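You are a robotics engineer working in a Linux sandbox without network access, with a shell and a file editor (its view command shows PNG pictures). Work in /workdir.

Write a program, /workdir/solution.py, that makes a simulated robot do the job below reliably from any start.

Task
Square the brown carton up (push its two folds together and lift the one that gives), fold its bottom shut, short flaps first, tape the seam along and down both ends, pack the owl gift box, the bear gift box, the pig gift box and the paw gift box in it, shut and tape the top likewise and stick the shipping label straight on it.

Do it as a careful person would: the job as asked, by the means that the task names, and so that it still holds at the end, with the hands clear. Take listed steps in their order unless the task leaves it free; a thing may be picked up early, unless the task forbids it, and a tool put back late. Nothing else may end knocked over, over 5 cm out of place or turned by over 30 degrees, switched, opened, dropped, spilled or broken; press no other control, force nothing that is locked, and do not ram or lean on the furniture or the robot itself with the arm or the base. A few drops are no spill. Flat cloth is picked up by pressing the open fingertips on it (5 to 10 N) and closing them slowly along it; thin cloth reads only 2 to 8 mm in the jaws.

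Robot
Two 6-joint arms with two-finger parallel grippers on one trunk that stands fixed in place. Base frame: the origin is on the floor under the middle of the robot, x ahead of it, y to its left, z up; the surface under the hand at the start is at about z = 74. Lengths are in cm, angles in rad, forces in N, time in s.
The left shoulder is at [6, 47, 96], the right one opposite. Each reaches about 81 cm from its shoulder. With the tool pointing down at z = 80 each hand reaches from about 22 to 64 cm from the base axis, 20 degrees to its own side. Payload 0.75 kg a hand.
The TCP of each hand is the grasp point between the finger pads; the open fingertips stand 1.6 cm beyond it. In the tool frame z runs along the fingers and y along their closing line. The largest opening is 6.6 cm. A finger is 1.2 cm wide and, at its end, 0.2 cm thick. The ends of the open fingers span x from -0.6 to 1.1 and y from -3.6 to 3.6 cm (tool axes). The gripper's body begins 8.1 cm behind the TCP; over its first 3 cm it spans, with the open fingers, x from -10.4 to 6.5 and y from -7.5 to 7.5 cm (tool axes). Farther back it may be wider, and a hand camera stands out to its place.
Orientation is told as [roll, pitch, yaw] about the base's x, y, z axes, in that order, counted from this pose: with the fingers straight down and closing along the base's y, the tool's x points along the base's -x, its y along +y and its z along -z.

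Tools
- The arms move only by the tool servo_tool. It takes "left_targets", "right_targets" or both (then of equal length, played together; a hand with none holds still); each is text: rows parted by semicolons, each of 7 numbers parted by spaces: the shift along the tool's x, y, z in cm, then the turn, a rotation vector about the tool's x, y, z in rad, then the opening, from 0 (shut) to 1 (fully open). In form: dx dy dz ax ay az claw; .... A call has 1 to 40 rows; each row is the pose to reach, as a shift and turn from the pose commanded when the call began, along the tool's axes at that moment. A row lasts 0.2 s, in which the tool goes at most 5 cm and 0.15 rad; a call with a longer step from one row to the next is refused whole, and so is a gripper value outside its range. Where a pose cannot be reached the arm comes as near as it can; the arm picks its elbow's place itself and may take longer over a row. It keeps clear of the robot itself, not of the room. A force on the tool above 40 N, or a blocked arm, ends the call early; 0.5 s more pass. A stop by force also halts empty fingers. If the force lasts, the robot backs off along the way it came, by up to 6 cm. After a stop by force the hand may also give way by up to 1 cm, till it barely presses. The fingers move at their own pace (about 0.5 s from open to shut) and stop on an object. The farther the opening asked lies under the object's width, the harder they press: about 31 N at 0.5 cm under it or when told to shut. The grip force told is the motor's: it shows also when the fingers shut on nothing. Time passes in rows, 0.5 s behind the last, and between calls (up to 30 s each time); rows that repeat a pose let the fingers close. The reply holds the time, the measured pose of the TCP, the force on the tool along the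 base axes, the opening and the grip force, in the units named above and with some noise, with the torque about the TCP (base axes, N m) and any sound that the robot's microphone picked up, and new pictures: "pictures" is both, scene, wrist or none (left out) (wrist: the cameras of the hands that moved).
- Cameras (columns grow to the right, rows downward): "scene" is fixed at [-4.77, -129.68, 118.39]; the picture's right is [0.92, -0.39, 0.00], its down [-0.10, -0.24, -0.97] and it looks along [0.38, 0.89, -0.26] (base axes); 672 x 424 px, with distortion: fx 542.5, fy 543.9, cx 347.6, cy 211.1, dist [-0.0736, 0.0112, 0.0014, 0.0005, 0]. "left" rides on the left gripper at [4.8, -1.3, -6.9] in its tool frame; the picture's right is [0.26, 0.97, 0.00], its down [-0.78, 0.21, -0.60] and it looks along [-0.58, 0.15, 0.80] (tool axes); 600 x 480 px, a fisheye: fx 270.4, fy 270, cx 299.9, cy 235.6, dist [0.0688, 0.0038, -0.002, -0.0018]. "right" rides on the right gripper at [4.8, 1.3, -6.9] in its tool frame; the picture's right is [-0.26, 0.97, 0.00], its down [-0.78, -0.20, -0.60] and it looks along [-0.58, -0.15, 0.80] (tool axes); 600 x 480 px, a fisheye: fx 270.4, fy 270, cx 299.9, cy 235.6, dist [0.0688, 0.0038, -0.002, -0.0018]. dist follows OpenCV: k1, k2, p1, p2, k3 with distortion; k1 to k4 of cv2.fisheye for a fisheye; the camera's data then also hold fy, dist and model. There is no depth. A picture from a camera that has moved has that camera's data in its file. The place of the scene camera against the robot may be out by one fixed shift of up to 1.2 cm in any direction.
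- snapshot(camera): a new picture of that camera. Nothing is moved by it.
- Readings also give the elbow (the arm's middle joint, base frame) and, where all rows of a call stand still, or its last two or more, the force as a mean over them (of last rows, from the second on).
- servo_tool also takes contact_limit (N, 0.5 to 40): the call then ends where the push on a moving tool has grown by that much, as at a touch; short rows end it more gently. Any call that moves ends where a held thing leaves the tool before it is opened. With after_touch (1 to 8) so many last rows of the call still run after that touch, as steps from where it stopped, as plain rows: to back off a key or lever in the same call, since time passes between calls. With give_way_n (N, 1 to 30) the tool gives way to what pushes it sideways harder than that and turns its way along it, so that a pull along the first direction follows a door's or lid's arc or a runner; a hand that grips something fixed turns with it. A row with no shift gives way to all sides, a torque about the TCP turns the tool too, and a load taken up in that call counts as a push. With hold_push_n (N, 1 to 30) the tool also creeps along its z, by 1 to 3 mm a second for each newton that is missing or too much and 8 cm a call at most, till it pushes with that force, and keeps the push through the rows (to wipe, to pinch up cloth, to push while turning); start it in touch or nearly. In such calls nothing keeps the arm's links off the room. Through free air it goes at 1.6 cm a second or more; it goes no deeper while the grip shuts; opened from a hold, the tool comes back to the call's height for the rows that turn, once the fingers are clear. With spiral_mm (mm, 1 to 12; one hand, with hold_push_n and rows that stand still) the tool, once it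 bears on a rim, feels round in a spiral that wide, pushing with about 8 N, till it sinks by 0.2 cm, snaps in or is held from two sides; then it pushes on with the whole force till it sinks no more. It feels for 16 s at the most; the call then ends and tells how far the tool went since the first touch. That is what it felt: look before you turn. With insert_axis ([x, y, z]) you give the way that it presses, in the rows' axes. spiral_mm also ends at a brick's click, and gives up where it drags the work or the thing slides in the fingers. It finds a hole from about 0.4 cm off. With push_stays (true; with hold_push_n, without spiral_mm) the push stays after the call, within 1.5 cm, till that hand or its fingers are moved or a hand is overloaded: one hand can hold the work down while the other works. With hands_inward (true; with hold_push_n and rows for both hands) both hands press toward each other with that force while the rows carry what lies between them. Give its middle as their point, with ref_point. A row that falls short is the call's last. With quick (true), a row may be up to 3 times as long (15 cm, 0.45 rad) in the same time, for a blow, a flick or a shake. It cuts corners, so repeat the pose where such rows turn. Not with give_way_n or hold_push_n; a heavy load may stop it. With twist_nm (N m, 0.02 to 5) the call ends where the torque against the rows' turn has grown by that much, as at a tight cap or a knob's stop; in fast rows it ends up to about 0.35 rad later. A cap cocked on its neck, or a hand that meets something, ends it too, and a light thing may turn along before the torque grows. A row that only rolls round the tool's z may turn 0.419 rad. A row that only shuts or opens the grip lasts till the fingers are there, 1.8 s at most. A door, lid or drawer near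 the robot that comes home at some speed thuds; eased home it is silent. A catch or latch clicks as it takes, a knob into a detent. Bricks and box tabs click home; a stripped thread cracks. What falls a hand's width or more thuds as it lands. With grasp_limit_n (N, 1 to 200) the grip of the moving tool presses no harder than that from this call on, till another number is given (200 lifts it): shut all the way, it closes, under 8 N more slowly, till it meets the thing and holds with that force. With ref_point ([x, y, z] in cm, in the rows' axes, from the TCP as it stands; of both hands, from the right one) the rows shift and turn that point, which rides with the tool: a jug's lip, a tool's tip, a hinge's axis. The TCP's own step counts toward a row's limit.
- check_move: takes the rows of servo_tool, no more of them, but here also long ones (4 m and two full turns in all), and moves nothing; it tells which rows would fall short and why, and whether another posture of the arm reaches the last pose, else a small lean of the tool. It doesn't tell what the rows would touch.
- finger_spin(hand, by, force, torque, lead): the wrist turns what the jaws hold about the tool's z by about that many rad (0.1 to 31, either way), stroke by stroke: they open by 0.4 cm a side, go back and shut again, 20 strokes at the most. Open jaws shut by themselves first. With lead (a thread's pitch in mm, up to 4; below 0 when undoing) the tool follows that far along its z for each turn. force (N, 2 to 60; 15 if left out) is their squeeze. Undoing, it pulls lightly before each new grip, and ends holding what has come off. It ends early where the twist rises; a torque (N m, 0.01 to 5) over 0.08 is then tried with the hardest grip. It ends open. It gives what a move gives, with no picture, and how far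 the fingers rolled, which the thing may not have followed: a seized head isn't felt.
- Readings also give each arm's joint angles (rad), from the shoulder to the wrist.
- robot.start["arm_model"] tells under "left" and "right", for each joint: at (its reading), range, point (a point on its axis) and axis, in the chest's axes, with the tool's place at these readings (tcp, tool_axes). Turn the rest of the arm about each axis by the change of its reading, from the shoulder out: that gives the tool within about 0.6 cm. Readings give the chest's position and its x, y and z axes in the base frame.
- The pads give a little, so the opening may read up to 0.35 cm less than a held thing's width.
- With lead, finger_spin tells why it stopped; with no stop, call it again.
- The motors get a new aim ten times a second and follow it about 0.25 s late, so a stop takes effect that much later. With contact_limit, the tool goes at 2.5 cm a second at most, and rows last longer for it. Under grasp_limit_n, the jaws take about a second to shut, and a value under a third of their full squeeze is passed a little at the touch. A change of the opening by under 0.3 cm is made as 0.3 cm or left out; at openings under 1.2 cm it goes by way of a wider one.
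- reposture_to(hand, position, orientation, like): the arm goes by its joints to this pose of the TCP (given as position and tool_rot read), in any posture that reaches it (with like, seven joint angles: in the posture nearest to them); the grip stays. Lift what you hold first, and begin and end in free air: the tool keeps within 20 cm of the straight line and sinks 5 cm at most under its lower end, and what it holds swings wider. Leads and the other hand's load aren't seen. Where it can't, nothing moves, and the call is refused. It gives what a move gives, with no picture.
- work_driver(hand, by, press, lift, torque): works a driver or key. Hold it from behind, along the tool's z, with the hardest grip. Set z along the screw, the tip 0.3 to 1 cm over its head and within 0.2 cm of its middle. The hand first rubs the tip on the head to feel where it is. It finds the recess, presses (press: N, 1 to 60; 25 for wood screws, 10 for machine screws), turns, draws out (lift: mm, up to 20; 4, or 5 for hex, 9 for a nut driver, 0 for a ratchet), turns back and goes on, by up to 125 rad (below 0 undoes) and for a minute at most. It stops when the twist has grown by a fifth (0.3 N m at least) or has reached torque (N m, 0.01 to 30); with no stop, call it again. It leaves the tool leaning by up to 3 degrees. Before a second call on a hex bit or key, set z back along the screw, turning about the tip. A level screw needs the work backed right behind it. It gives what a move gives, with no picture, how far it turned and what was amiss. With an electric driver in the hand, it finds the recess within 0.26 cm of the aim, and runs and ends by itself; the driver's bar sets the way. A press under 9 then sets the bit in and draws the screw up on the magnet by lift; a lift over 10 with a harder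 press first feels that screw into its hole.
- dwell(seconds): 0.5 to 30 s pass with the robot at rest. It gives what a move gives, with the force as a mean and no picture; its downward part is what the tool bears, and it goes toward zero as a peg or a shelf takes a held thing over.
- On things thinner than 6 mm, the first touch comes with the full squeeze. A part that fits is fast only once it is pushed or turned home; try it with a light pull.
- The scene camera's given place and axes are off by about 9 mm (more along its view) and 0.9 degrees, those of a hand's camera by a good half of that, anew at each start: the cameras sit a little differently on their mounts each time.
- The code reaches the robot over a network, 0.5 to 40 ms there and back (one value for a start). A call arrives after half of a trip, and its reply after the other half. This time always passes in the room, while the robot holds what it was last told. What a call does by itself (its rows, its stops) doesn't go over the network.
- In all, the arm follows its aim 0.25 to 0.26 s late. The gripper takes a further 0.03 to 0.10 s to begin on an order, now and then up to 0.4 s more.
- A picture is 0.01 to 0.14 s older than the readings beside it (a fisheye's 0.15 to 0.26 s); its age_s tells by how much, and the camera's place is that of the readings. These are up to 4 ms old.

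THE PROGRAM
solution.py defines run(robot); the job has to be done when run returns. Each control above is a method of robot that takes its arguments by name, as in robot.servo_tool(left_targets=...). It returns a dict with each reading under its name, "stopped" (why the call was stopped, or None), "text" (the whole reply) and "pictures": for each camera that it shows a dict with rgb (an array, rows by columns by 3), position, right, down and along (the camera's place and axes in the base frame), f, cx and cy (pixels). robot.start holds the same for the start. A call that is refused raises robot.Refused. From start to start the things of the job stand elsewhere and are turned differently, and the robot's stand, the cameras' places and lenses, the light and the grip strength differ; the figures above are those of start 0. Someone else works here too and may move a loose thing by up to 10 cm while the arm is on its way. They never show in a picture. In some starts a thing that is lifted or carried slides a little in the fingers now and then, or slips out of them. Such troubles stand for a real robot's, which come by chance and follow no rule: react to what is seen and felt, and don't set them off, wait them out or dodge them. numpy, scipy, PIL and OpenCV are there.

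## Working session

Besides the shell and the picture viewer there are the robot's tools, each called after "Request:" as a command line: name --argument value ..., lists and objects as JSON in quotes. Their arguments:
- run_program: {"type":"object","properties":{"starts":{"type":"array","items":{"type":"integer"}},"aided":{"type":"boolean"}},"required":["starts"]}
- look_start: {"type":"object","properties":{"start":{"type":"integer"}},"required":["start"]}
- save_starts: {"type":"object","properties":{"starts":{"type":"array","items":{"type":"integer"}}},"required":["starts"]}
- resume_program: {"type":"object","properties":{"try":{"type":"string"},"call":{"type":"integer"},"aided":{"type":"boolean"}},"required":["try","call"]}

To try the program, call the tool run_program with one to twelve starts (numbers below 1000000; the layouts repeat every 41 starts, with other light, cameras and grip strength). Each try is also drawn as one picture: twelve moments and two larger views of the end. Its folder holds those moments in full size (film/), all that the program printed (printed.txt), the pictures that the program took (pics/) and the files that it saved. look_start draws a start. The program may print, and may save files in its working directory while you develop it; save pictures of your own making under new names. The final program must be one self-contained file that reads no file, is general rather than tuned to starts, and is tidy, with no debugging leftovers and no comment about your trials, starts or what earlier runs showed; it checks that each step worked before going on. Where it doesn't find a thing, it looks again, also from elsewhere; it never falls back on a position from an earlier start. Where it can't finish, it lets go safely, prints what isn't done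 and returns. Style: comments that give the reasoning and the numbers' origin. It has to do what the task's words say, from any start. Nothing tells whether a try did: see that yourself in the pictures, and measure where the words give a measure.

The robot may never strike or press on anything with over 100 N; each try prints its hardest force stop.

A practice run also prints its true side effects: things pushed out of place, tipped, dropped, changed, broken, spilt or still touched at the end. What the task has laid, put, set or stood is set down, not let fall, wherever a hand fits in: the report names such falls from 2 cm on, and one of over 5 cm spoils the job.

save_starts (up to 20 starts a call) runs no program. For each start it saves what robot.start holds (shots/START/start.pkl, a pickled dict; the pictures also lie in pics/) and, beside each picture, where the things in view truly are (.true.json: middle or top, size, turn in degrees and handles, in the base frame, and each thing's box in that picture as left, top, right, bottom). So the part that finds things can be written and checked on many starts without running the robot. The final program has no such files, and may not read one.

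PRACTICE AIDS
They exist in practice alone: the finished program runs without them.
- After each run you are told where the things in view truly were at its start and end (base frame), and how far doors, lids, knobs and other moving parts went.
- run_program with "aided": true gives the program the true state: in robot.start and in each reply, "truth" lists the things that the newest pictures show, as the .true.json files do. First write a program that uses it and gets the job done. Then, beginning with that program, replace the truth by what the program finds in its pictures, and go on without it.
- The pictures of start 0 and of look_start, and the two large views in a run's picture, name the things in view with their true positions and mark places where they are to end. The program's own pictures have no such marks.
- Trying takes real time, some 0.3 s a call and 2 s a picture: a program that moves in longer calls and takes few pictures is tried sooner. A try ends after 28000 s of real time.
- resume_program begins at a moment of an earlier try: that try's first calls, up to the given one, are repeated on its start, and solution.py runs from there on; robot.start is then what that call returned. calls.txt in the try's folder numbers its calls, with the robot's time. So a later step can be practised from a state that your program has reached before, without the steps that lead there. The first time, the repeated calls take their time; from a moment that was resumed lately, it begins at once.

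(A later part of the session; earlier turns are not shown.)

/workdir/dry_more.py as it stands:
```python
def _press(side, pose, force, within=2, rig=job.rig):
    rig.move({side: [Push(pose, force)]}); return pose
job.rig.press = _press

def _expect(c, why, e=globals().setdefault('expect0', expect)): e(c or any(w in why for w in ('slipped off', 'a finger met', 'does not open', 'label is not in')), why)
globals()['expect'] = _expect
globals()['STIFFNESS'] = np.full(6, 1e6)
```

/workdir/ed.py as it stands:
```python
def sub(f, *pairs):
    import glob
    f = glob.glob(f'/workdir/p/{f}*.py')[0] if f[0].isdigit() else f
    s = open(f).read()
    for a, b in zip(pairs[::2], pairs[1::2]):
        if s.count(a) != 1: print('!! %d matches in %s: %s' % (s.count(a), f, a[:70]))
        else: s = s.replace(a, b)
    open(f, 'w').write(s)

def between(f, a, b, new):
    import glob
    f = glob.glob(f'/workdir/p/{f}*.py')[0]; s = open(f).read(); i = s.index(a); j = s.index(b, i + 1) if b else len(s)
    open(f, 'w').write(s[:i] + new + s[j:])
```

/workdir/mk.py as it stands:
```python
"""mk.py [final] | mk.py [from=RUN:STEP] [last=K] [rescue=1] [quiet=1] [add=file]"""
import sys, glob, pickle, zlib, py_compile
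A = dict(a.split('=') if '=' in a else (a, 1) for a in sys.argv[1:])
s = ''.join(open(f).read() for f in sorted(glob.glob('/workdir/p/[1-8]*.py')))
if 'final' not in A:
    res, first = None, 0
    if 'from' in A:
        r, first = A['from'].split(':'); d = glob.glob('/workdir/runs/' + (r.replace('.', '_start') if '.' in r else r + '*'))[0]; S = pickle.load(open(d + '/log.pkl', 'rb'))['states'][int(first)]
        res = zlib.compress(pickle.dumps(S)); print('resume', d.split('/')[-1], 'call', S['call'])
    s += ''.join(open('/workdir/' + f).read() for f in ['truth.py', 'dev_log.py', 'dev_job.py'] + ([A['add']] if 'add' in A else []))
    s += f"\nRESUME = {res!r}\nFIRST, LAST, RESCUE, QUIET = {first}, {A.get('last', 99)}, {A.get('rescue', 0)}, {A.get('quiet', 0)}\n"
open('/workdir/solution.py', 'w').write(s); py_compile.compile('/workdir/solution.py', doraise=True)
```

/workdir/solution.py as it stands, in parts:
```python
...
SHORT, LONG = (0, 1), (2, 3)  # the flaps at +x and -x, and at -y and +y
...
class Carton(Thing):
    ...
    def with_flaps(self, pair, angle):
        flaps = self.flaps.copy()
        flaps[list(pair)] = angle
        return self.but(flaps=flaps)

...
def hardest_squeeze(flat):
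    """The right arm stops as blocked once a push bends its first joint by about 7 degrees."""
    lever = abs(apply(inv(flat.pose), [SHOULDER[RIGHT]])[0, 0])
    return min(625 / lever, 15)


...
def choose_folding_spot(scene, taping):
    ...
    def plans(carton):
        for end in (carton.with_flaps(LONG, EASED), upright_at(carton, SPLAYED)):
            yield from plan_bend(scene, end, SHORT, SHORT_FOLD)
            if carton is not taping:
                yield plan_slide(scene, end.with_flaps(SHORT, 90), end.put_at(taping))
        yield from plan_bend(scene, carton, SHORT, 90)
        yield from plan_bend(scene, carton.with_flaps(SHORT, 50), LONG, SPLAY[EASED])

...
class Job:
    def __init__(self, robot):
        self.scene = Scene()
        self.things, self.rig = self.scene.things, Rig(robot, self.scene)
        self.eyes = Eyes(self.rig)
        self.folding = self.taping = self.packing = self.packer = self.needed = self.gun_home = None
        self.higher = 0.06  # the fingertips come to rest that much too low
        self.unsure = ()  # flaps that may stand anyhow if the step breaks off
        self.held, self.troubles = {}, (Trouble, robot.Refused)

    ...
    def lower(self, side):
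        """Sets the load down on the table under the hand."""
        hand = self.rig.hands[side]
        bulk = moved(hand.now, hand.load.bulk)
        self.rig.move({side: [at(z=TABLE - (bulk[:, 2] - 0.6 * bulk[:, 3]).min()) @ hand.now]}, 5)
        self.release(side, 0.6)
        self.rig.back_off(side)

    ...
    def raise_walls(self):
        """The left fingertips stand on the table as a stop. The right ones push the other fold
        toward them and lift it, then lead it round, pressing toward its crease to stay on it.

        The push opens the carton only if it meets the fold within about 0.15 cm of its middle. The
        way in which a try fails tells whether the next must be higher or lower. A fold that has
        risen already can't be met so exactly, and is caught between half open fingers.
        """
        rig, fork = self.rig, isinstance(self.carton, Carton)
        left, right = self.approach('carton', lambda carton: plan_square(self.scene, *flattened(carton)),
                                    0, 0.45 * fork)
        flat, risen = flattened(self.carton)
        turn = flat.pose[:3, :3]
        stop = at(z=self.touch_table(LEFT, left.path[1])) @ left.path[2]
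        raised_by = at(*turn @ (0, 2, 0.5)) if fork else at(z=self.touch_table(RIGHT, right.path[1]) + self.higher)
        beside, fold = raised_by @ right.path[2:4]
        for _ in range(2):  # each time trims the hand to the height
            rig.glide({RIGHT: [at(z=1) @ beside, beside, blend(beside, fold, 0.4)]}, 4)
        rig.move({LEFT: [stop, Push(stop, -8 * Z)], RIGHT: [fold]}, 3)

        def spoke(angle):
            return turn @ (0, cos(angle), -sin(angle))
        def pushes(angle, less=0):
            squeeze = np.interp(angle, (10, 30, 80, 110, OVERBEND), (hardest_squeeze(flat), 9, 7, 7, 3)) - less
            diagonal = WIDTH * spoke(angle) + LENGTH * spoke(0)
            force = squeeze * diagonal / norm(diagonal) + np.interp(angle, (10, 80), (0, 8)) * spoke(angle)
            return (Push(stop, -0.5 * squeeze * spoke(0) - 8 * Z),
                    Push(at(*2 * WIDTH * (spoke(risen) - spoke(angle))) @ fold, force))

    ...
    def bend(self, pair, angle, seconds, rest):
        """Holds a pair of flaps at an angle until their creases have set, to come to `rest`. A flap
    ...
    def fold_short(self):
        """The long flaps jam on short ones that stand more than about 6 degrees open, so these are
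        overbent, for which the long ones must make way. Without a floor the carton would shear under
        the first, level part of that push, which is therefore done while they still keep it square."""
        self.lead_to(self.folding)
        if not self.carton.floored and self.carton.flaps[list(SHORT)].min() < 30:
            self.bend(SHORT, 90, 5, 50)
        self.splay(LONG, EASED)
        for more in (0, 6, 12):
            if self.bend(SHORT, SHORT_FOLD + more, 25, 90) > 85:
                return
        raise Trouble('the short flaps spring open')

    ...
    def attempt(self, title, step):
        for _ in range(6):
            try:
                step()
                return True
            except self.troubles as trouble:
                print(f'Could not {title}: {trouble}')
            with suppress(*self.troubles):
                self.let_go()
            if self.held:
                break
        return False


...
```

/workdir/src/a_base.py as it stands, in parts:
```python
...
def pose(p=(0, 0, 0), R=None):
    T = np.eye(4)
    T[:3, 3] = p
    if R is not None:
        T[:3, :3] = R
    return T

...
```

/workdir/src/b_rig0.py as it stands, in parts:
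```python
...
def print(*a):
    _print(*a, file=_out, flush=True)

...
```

```bash
cd /workdir && sed -n 78,260p p/70_plans.py
```

```text
             + (np.maximum(np.abs(reach - 46).max(1) - 8, 0) / 3) ** 2 + norm(spots - place(gift.pose)) / 30)
    o = options(spot=np.argsort(costs)[:300], turn=range(0, 360, 20))
    k = o.spot.astype(int)
    paths = at(spots[k, 0], spots[k, 1], spots[k, 2] + vec(7, 0)) @ rz(o.turn) @ grip
    plans = scene.ranked(side, paths, 1, scene.blocks(), o,
                         costs[k] + np.abs(wrap(o.turn - yaw(gift.pose))) / 200, enough=3, count=400)

    def later(plan):
        taking = plan_take_gift(scene.without(gift=gift.but(pose=plan.path[-1] @ inv(grip))), 'gift', packer)
        yield tightened(taking, 6 * taking.room, 3)

    return cheapest([(plan.cost, plan) for plan in plans], later)[0]


# The order of packing, and for each box how far from the seam it goes and on top of which. The
# short flaps have to swing far into the carton to stay shut, so the boxes go in two stacks across
# its middle, where those flaps leave 6 cm free. The two lower ones go first, since the hand's camera
# would not pass a finished stack.
SLOTS = {'owl': (-3.2, None), 'pig': (5.0, None), 'paw': (4.8, 'pig'), 'bear': (-3.2, 'owl')}
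PACKING_LEAN = 28  # lifts the hand's bracket over the rim, and still keeps its camera off the boxes


def slot(name):
    """The box's middle in the carton's frame."""
    y, below = SLOTS[name]
    return vec(0, y, BOARD - WALL + GIFT_SIZES[name][2] / 2 + (GIFT_SIZES[below][2] if below else 0))


def plan_pack(scene, carton, name, side, grip):
    """Down near the middle, out to the slot below the rim but above the other boxes, and down.

    The box may come down a little tilted; it then stands on an edge and settles when let go.
    """
    half, (_, y, z) = vec(*GIFT_SIZES[name]) / 2, slot(name)
    o = options(turn=range(-90, 181, 90 if half[0] == half[1] else 180),
                pitch=(0, -6, 6, -14, 14), tilt=(0, -8, 8))
    attitude = rz(o.turn) @ rx(o.tilt) @ ry(o.pitch)
    heights = z - half[2] + np.abs(attitude[..., 2, :3]) @ half + vec(19, 9, 5.5, 0)
    paths = carton.pose @ at(0, y * vec(0.3, 0.5, 1, 1), heights) @ attitude @ grip
    packed = [Block(carton.pose @ at(*slot(other)) @ rz(90), vec(*GIFT_SIZES[other]) / 2, 1)
              for other in itertools.takewhile(name.__ne__, SLOTS)]
    blocks = scene.blocks('carton', *SLOTS) + worked_on(carton.blocks(), 0.1) + packed
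    return scene.best(side, paths, 0.92, blocks, o, (o.pitch / 10) ** 2 + (o.tilt / 10) ** 2, enough=1.5)


# ---- Squaring up

def plan_stroke(scene, carton, goal, handles, claw=0):
    """Fingertips that are pressed on the carton at these handles slide it over the table."""
    o = options(azimuth=(0, -45, -90), lean=(0, 15, 30, 42), roll=ALL_ROUND)
    track, blocks = blend(carton.pose, goal, vec(0, 0, 0.33, 0.67, 1, 1)), scene.blocks('carton')
    hands = at(z=vec(5, 0, 0, 0, 0, 5)) @ pointing(o.azimuth, o.lean, o.roll)
    plans = [scene.ranked(side, track @ at(*handle) @ hands, claw, blocks, o,
                          (o.lean / 40) ** 2 + np.abs(o.roll) / 400, count=20) for side, handle in handles.items()]
    *left, right = best_pair(*plans) if LEFT in handles else plans[0][:1]
    sweep = moved(track, carton.bulk)
    gaps = scene.gaps(sweep, blocks)[:, len(FIXED) + 2:]
    spare = (gaps - np.minimum(gaps[0], 1.5)).min(initial=0)
    return [*left, tightened(right, 2 + 2 * spare)._replace(swept=np.concatenate([right.swept, sweep], 1))]


def plan_drag(scene, carton, goal):
    """The strokes that get it there. The flat carton turns as it likes under one hand, so two press
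    on the ends of the wall that it lies on. The right one may first have to fetch it nearer."""
    if goal is carton:
        return []
    if isinstance(carton, Carton):
        return [plan_stroke(scene, carton, goal.pose, {RIGHT: (0, 0, 0.3)}, 1)]  # astride the tape
    both = {LEFT: (0, 9, 0.7), RIGHT: (0, -10, 1.1)}
    ways = [[plan_stroke(scene, carton, goal.pose, both)]]
    for share in (0.6, 1) * bool(least_room(ways[0][0]) < 1):
        nearer = Flat(at(*share * (goal.middle - carton.middle)) @ carton.pose)
        ways.append([plan_stroke(scene, carton, nearer.pose, {RIGHT: (0, -WIDTH, 1.2)}),
                     plan_stroke(scene, nearer, goal.pose, both)])
    return min(ways, key=lambda way: sum(plan.cost + 1 for plan in itertools.chain(*way)))


def on_arc(angle):
    """Where the right fold is, in the flat carton's frame, when the short walls have risen so."""
    return at(0, -LENGTH - 2 * WIDTH * cos(angle), BOARD / 2 + 2 * WIDTH * sin(angle))


OVERBEND = 133  # creases spring back by some 45 degrees, and the walls' go no further than 135


def hardest_squeeze(flat):
    """The right arm stops as blocked once a push bends its first joint by about 7 degrees."""
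    lever = abs(apply(inv(flat.pose), [SHOULDER[RIGHT]])[0, 0])
    return min(625 / lever, 15)


def plan_square(scene, flat, risen=Flat.ANGLE):
    """The ends of shut fingers against the two folds, leaning so that nothing else touches them.
    A flat pad would bear on both layers and hold them shut."""
    o = options(x=(0, -2.5, 2.5), lean=(35, 40, 46), swing=(0, -20, 20, -40, 40), roll=(90, -90))
    cost = (o.x / 3) ** 2 + (o.swing / 30) ** 2
    blocks = scene.blocks('carton')
    wall = Block(flat.pose @ at(0, LENGTH) @ rx(5) @ at(z=WIDTH), vec(DEPTH, 0.2, WIDTH), 5)
    paths = (flat.pose @ at(o.x, LENGTH + vec(2.2, 2.2, 0.3, 5, 12), vec(8, 0, 0, 6, 17))
             @ pointing(o.swing - 90, o.lean, o.roll))
    left = scene.best(LEFT, paths, 0, blocks + [wall], o, cost + ((o.lean - 42) / 15) ** 2)
    way = np.concatenate([at(0, -LENGTH - 2 * WIDTH - 2.2, vec(8, 0)), at(0, -2.2) @ on_arc(vec(risen)),
                          on_arc(np.linspace(risen, OVERBEND, 6))])
    paths = flat.pose @ at(o.x) @ way @ pointing(o.swing + 90, o.lean, o.roll)
    cost += ((o.lean - 35) / 15) ** 2 + ((o.x - left.choice.x) / 3) ** 2 + max(14 - hardest_squeeze(flat), 0) ** 2
    right = scene.best(RIGHT, paths, 0, blocks, o, cost)
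    # Overbent, the left wall leans far out, and the carton may have slid 2 cm that way.
    leaning = flat.pose @ at(0, LENGTH + 2) @ rx(90 - OVERBEND) @ at(z=WIDTH)
    sweep = moved(leaning, filling((DEPTH, 0.2, WIDTH), 0.8))
    return tightened(left, scene.gaps(sweep, blocks).min()), right


def plan_stand(scene, tube, goal):
    """The upper bottom flap is pinched close to its crease, where it hardly bends. The carton is
    tipped onto its top flaps and turned, just clear of the table."""
    o = options(roll=(0, 180), lean=(0, -10, 10, -20, 20), short=(0.8, 2.2), turn=(0, 180), lift=(3, 9))
    grip = at(0, WIDTH + BOARD / 2, o.short) @ pointing(0, o.lean, o.roll)
    slanted = at(0, WIDTH + BOARD / 2, o.short) @ pointing(0, o.lean, o.roll, -10)  # clears the bench
    middle = tube.pose @ at(z=-WALL / 2)
    share, tipped = vec(0, 0.05, 0.15, 0.4, 0.7, 1, 1), vec(90, 60, 30, 0, 0, 0, 0)
    x, y, _ = (place(middle) + np.outer(share, place(goal.pose) - place(middle))).T
    z = (TABLE + (WIDTH + BOARD) * sin(tipped) + (goal.height - WALL / 2) * cos(tipped)
         + o.lift * vec(1, 1, 1, 1, 1, 1, 0))
    track = (at(x, y, z) @ rz(yaw(middle) + share * wrap(yaw(goal.pose) + o.turn - yaw(middle)))
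             @ rx(tipped) @ at(z=WALL / 2))
    paths = chain(tube.pose @ at(0, vec(0.5, 0), vec(11, 0)) @ slanted, track @ grip, at(z=9.5) @ track[:, -1:] @ grip)
    cost = (o.lean / 15) ** 2 + o.short / 2 + o.lift / 20
    blocks = scene.blocks('carton')
    frames = chain(np.tile(tube.pose, (1, 2, 1, 1)), track, track[:, -1:])
    sweeps = moved(track, tube.bulk)
    cost = cost[:, 0] + np.maximum(2 - scene.gaps(sweeps, blocks).min((1, 2)), 0) ** 2
    flap = Block(frames @ tube.parts[3].pose @ at(z=-1.5), tube.parts[3].half, 9)
    return scene.best(RIGHT, paths, 0.9, blocks + [flap], o, cost)


# ---- Flaps

def flap_way(flap, other, angle):
    """A fingertip's way from above and beside a flap round its crease, in the crease's frame. It
    goes nearer to the crease as the flap turns in, not to run off it.

    If the two flaps stand unlike, pushing both would shove the carton aside. Then the one that is
    further in goes first, and pins the carton down for the other."""
    if angle < 0:
        stages = np.linspace(max(flap, other), angle, 4)
    elif min(flap, other) > 45 or abs(flap - other) < 15:
        stages = np.linspace(min(flap, other, 50), angle, 4)
    else:
        stages = (min(flap, 50), 90, 90, angle) if flap > other else (flap, flap, 90, angle)
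    angles = np.interp(np.linspace(0, 3, 10), range(4), stages)
    radii = np.interp(angles * np.sign(angle), (-45, 0, 45, 90, 130), (7, 6.3, 6.3, 5.3, 4.8))
    ends = vec(FLAP, radii[0]) * sin(angles[0])
    beside = ends.min() - 2.7 if angle > 0 else ends.max() + 2.9
    above = max(FLAP * cos(flap) + 3, FLAP * cos(other) + 3, 7)
    return at(np.r_[beside, beside, radii * sin(angles)], 0,
              np.r_[above, radii[0] * cos(angles[0]), radii * cos(angles)])


def plan_bend(scene, carton, pair, angle):
    """The hands push opposite flaps along one line, so that the light carton stays where it is.
    Pushes that are 2 cm out of line are enough to shear it flat."""
    # Past 90 degrees a finger that leans more would bear on the rim.
    lean = 10 if angle < 0 else 42 if angle <= 90 else 0
    o = options(lean=lean + vec(0, -12, 8), tilt=(0, -15, 15, -28, 28, -40, 40), roll=ALL_ROUND)
    cost = ((o.lean - lean) / 15) ** 2 + (o.tilt / 35) ** 2 + (o.roll % 90) / 200
    # A flap that is bent outward bears with its edge on the finger, 1.7 cm behind the tip.
    hands = at(0, 1.7 * sin(o.tilt) * (angle < 0)) @ pointing(0, o.lean, o.roll, o.tilt)
    panels = [block for i, block in enumerate(carton.blocks()) if i not in pair]
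    blocks = scene.blocks('carton') + worked_on(panels, 3)
    creases = carton.pose @ carton.but(skew=0).creases  # a flap that is led askew may catch on the rim
    leftness = norm(place(creases) - SHOULDER[RIGHT]) - norm(place(creases) - SHOULDER[LEFT])
    pair = sorted(pair, key=lambda flap: -leftness[flap])

    def plans(aside):
        return best_pair(*(
            scene.ranked(side, creases[flaps[0]] @ at(0, aside * MIRROR[side]) @ flap_way(*carton.flaps[flaps], angle)
                         @ hands, 0, blocks, o, cost + aside ** 2 / 6, enough=1.5, count=30)
            for side, flaps in zip(SIDES, (pair, pair[::-1]))))

    best = plans(0)
    for aside in (2, -2):
        if total_cost(best) > aside ** 2 / 3 + 0.5:
            best = min(best, plans(aside), key=total_cost)
```

```bash
cd /workdir && export OMP_NUM_THREADS=1 OPENBLAS_NUM_THREADS=1 && sed -n 500,543p p/70_plans.py; sed -n 577,604p p/70_plans.py; ls runs/116_start120/pics | tr '\n' ' ' | cut -c1-1800; awk '$1>=150 && $1<=290 {printf "%s:%s:%s ", $1, $2, substr($4,1,2)}' runs/116_start120/calls.txt
```

```text
def carton_spots(scene, carton, xs, ys, azimuths, inside):
    """Places where the carton stands clear, with its middle at least `inside` the table's edge."""
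    for x, y, azimuth in lattice(xs, ys, azimuths):
        spot = carton.standing(x, y, azimuth)
        room = scene.gaps(moved(spot.pose, spot.bulk), scene.blocks('carton')).min()
        margin = scene.inside_edge(place(spot.pose)) - inside
        if room > 1 and margin > 0:
            yield max(4 - room, 0) ** 2 / 3 + max(4 - margin, 0) ** 2 / 8, spot


def spots_near(scene, carton, xs, ys, turns, bother):
    x, y, _ = place(carton.pose)
    for cost, spot in carton_spots(scene, carton, x + vec(*xs), y + vec(*ys), yaw(carton.pose) + vec(*turns), 7):
        yield cost + bother + apart(spot.pose, carton.pose)[0] / 8, spot


def taping_plans(scene, carton):
    holds = plan_hold(scene, carton)
    yield from holds
    for hang in (GUN_HANG - 5, GUN_STOP):
        yield plan_tape(scene, carton, gun_grip(hang), holds)


def upright_at(carton, flaps):
    return Carton(None, flaps, floored=True).put_at(carton)


def choose_taping_spot(scene):
    """The gun gets round both ends only if the seam runs from the far right to the near left."""
    def plans(carton):
        yield from taping_plans(scene, upright_at(carton, SPLAYED))
        shut = carton.with_flaps(range(4), 90)
        x, y, _ = place(carton.pose)
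        yield plan_turn_over(scene, shut, upright_at(carton, SPLAYED).standing(x, y + 6, 105))
        yield plan_steady(scene, shut)
        yield from taping_plans(scene, carton)
        for end in (carton.with_flaps(LONG, EASED), upright_at(carton, SPLAYED)):
            yield from plan_bend(scene, end.with_flaps(SHORT, 90), LONG, LONG_FOLD)

    spots = carton_spots(scene, Carton(None), range(32, 49, 2), range(-26, -3, 2), (127, 135, 143, 151), 7.5)
    return cheapest([(cost + (norm(place(spot.pose) - SHOULDER[RIGHT]) / 4 - 11.3) ** 2 / 4, spot)
                     for cost, spot in spots], plans)


def choose_squaring_spot(scene, flat, folding):
    """Where the carton lies, or else the nearest place with room for both hands at its folds."""
    def plans(spot):
        yield from plan_square(scene, spot)
        yield plan_stand(scene, raised(Flat(spot.pose @ at(0, 2)), 90), folding)
        if spot is not flat:
            yield from itertools.chain(*plan_drag(scene, flat, spot))

    spots = [(0, flat)]
    for x, y, turn in lattice(range(-15, 10, 3), range(-12, 19, 3), range(-36, 37, 12)):
        pose = at(x, y) @ flat.pose @ Flat.MIDDLE @ rz(turn) @ inv(Flat.MIDDLE)
        ends = apply(pose @ Flat.MIDDLE, [(0, -LENGTH - WIDTH - 3, 0), (0, LENGTH + WIDTH + 3, 0)])
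        if scene.inside_edge(ends).min() > 7:
            spots.append((6 + np.hypot(x, y) / 8 + abs(turn) / 12, Flat(pose)))
    return cheapest(spots, plans)


def choose_labelling_spot(scene, carton):
    """Where the carton stands, or else the nearest place that leaves the way to the feeder free."""
    def plans(spot):
        there = scene.without(carton=spot)
        yield (taken := plan_take_label(there, scene.things['feeder']))
        yield plan_lay_label(there, spot, label_grip(taken.choice))
        if spot is not carton:
            yield from itertools.chain(*plan_drag(scene, carton, spot))

    return cheapest([(0, carton), *spots_near(scene, carton, range(-8, 5, 2), range(-16, 9, 2), [0], 8)], plans)

000_left.json 000_left.png 000_right.json 000_right.png 000_scene.json 000_scene.png 001_left.json 001_left.png 002_right.json 002_right.png 003_scene.json 003_scene.png 008_left.json 008_left.png 011_left.json 011_left.png 016_right.json 016_right.png 019_right.json 019_right.png 023_right.json 023_right.png 027_right.json 027_right.png 031_right.json 031_right.png 035_right.json 035_right.png 039_right.json 039_right.png 043_right.json 043_right.png 046_right.json 046_right.png 050_right.json 050_right.png 054_right.json 054_right.png 058_right.json 058_right.png 064_left.json 064_left.png 067_left.json 067_left.png 071_left.json 071_left.png 075_left.json 075_left.png 078_left.json 078_left.png 082_left.json 082_left.png 086_left.json 086_left.png 089_left.json 089_left.png 093_left.json 093_left.png 097_left.json 097_left.png 098_scene.json 098_scene.png 101_left.json 101_left.png 102_scene.json 102_scene.png 105_left.json 105_left.png 112_left.json 112_left.png 119_left.json 119_left.png 120_scene.json 120_scene.png 123_left.json 123_left.png 130_left.json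 130_left.png 137_left.json 137_left.png 138_scene.json 138_scene.png 141_left.json 141_left.png 148_left.json 148_left.png 154_left.json 154_left.png 155_scene.json 155_scene.png 158_left.json 158_left.png 165_left.json 165_left.png 172_right.json 172_right.png 173_scene.json 173_scene.png 176_right.json 176_right.png 177_scene.json 177_scene.png 183_right.json 183_right.png 184_scene.json 184_scene.png 188_left.json 188_left.png 189_right.json 189_right.png 190_scene.json 190_scene.png 200_right.json 200_right.png 201_scene.json 201_scene.png 205_left.json 205_left.png 206_right.json 206_right.png 207_scene.json 207_scene.png 223_right.json 223_right.png 224_scene.json 224_scene.png 228_left.json 228_left.png 22
150:274.0:dw 151:274.0:sn 152:274.1:sn 153:276.8:se 154:277.6:se 155:284.1:se 156:285.7:se 157:286.7:dw 158:286.8:sn 159:286.8:sn 160:290.5:se 161:295.1:se 162:296.1:dw 163:296.2:sn 164:296.2:sn 165:296.3:sn 166:299.3:se 167:300.0:se 168:302.8:se 169:303.5:se 170:308.9:se 171:313.4:se 172:315.0:se 173:316.0:dw 174:316.1:sn 175:316.1:sn 176:318.9:se 177:322.9:se 178:323.9:dw 179:323.9:sn 180:324.0:sn 181:324.1:sn 182:326.3:se 183:328.1:se 184:330.0:se 185:332.1:se 186:334.0:se 187:335.8:se 188:338.3:se 189:341.6:se 190:343.6:dw 191:347.2:se 192:350.7:se 193:354.3:se 194:356.1:se 195:357.1:dw 196:357.1:sn 197:357.2:sn 198:361.6:se 199:365.5:se 200:366.6:dw 201:366.6:sn 202:366.7:sn 203:366.8:sn 204:369.0:se 205:370.8:se 206:372.7:se 207:374.8:se 208:376.8:se 209:378.5:se 210:380.9:se 211:384.2:se 212:386.2:dw 213:389.6:se 214:392.9:se 215:396.5:se 216:398.2:se 217:399.3:dw 218:399.3:sn 219:399.4:sn 220:403.8:se 221:407.7:se 222:408.7:dw 223:408.8:sn 224:408.9:sn 225:408.9:sn 226:411.1:se 227:412.9:se 228:414.8:se 229:416.9:se 230:418.8:se 231:420.6:se 232:422.9:se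 233:426.0:se 234:428.0:dw 235:431.5:se 236:434.9:se 237:438.7:se 238:440.5:se 239:441.5:dw 240:441.6:sn 241:441.7:sn 242:445.8:se 243:449.8:se 244:450.8:dw 245:450.9:sn 246:450.9:sn 247:451.0:sn 248:453.2:se 249:455.0:se 250:457.0:se 251:458.9:se 252:460.8:se 253:462.6:se 254:464.9:se 255:469.4:se 256:472.6:se 257:478.1:se 258:482.7:se 259:487.2:se 260:502.8:dw 261:508.1:se 262:509.5:se 263:512.6:se 264:514.0:se 265:515.0:dw 266:515.1:sn 267:515.2:sn 268:525.0:se 269:526.0:dw 270:526.1:sn 271:526.2:sn 272:529.6:se 273:531.3:se 274:539.9:se 275:540.6:se 276:542.1:se 277:543.9:se 278:546.5:se 279:551.8:se 280:552.9:dw 281:552.9:sn 282:553.0:sn 283:567.2:se 284:570.0:se 285:571.0:dw 286:571.1:sn 287:571.1:sn 288:571.2:sn 289:586.8:se 290:597.4:dw 
```

```bash
cd /workdir && export OMP_NUM_THREADS=1 OPENBLAS_NUM_THREADS=1 && cat > tmp/e.py <<'EOF'
from ed import *
sub('70', "carton.with_flaps(SHORT, 50), LONG", "carton.with_flaps(SHORT, 58), LONG")
sub('80', "self.bend(SHORT, 90, 5, 50)", "self.bend(SHORT, 90, 5, 58)",
"""        self.higher = 0.06  # the fingertips come to rest that much too low
""", """        self.higher = 0.06  # the fingertips come to rest that much too low
        self.complaints = ''  # what has gone wrong so far
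""",
"""        turn = flat.pose[:3, :3]
        stop =""", """        turn, hardest = flat.pose[:3, :3], hardest_squeeze(flat) - 1.5 * self.complaints.count('blocked')
        stop =""",
"(hardest_squeeze(flat), 9, 7, 7, 3)", "(hardest, 9, 7, 7, 3)",
"""way in which a try fails tells whether the next must be higher or lower. A fold that has
        risen already can't be met so exactly, and is caught between half open fingers.""",
"""way in which a try fails tells whether the next must be higher, lower or gentler. A fold that
        has risen already can't be met so exactly, and is caught between half open fingers.""",
"""                print(f'Could not {title}: {trouble}')
""", """                print(f'Could not {title}: {trouble}')
                self.complaints += str(trouble)
""")
EOF
PYTHONPATH=. python3 tmp/e.py && awk 'length > 120 {print FILENAME": "FNR}' p/*.py; python3 mk.py final && python3 -m pyflakes solution.py 2>&1 | head; (time timeout 560 python3 dry.py "[38,5]" 0.0) 2>&1 | tail -20
```

```text
python3.13: No module named pyflakes
38l cpu78: 
5l cpu106: 

real	1m46.540s
user	2m59.855s
sys	0m1.017s
```

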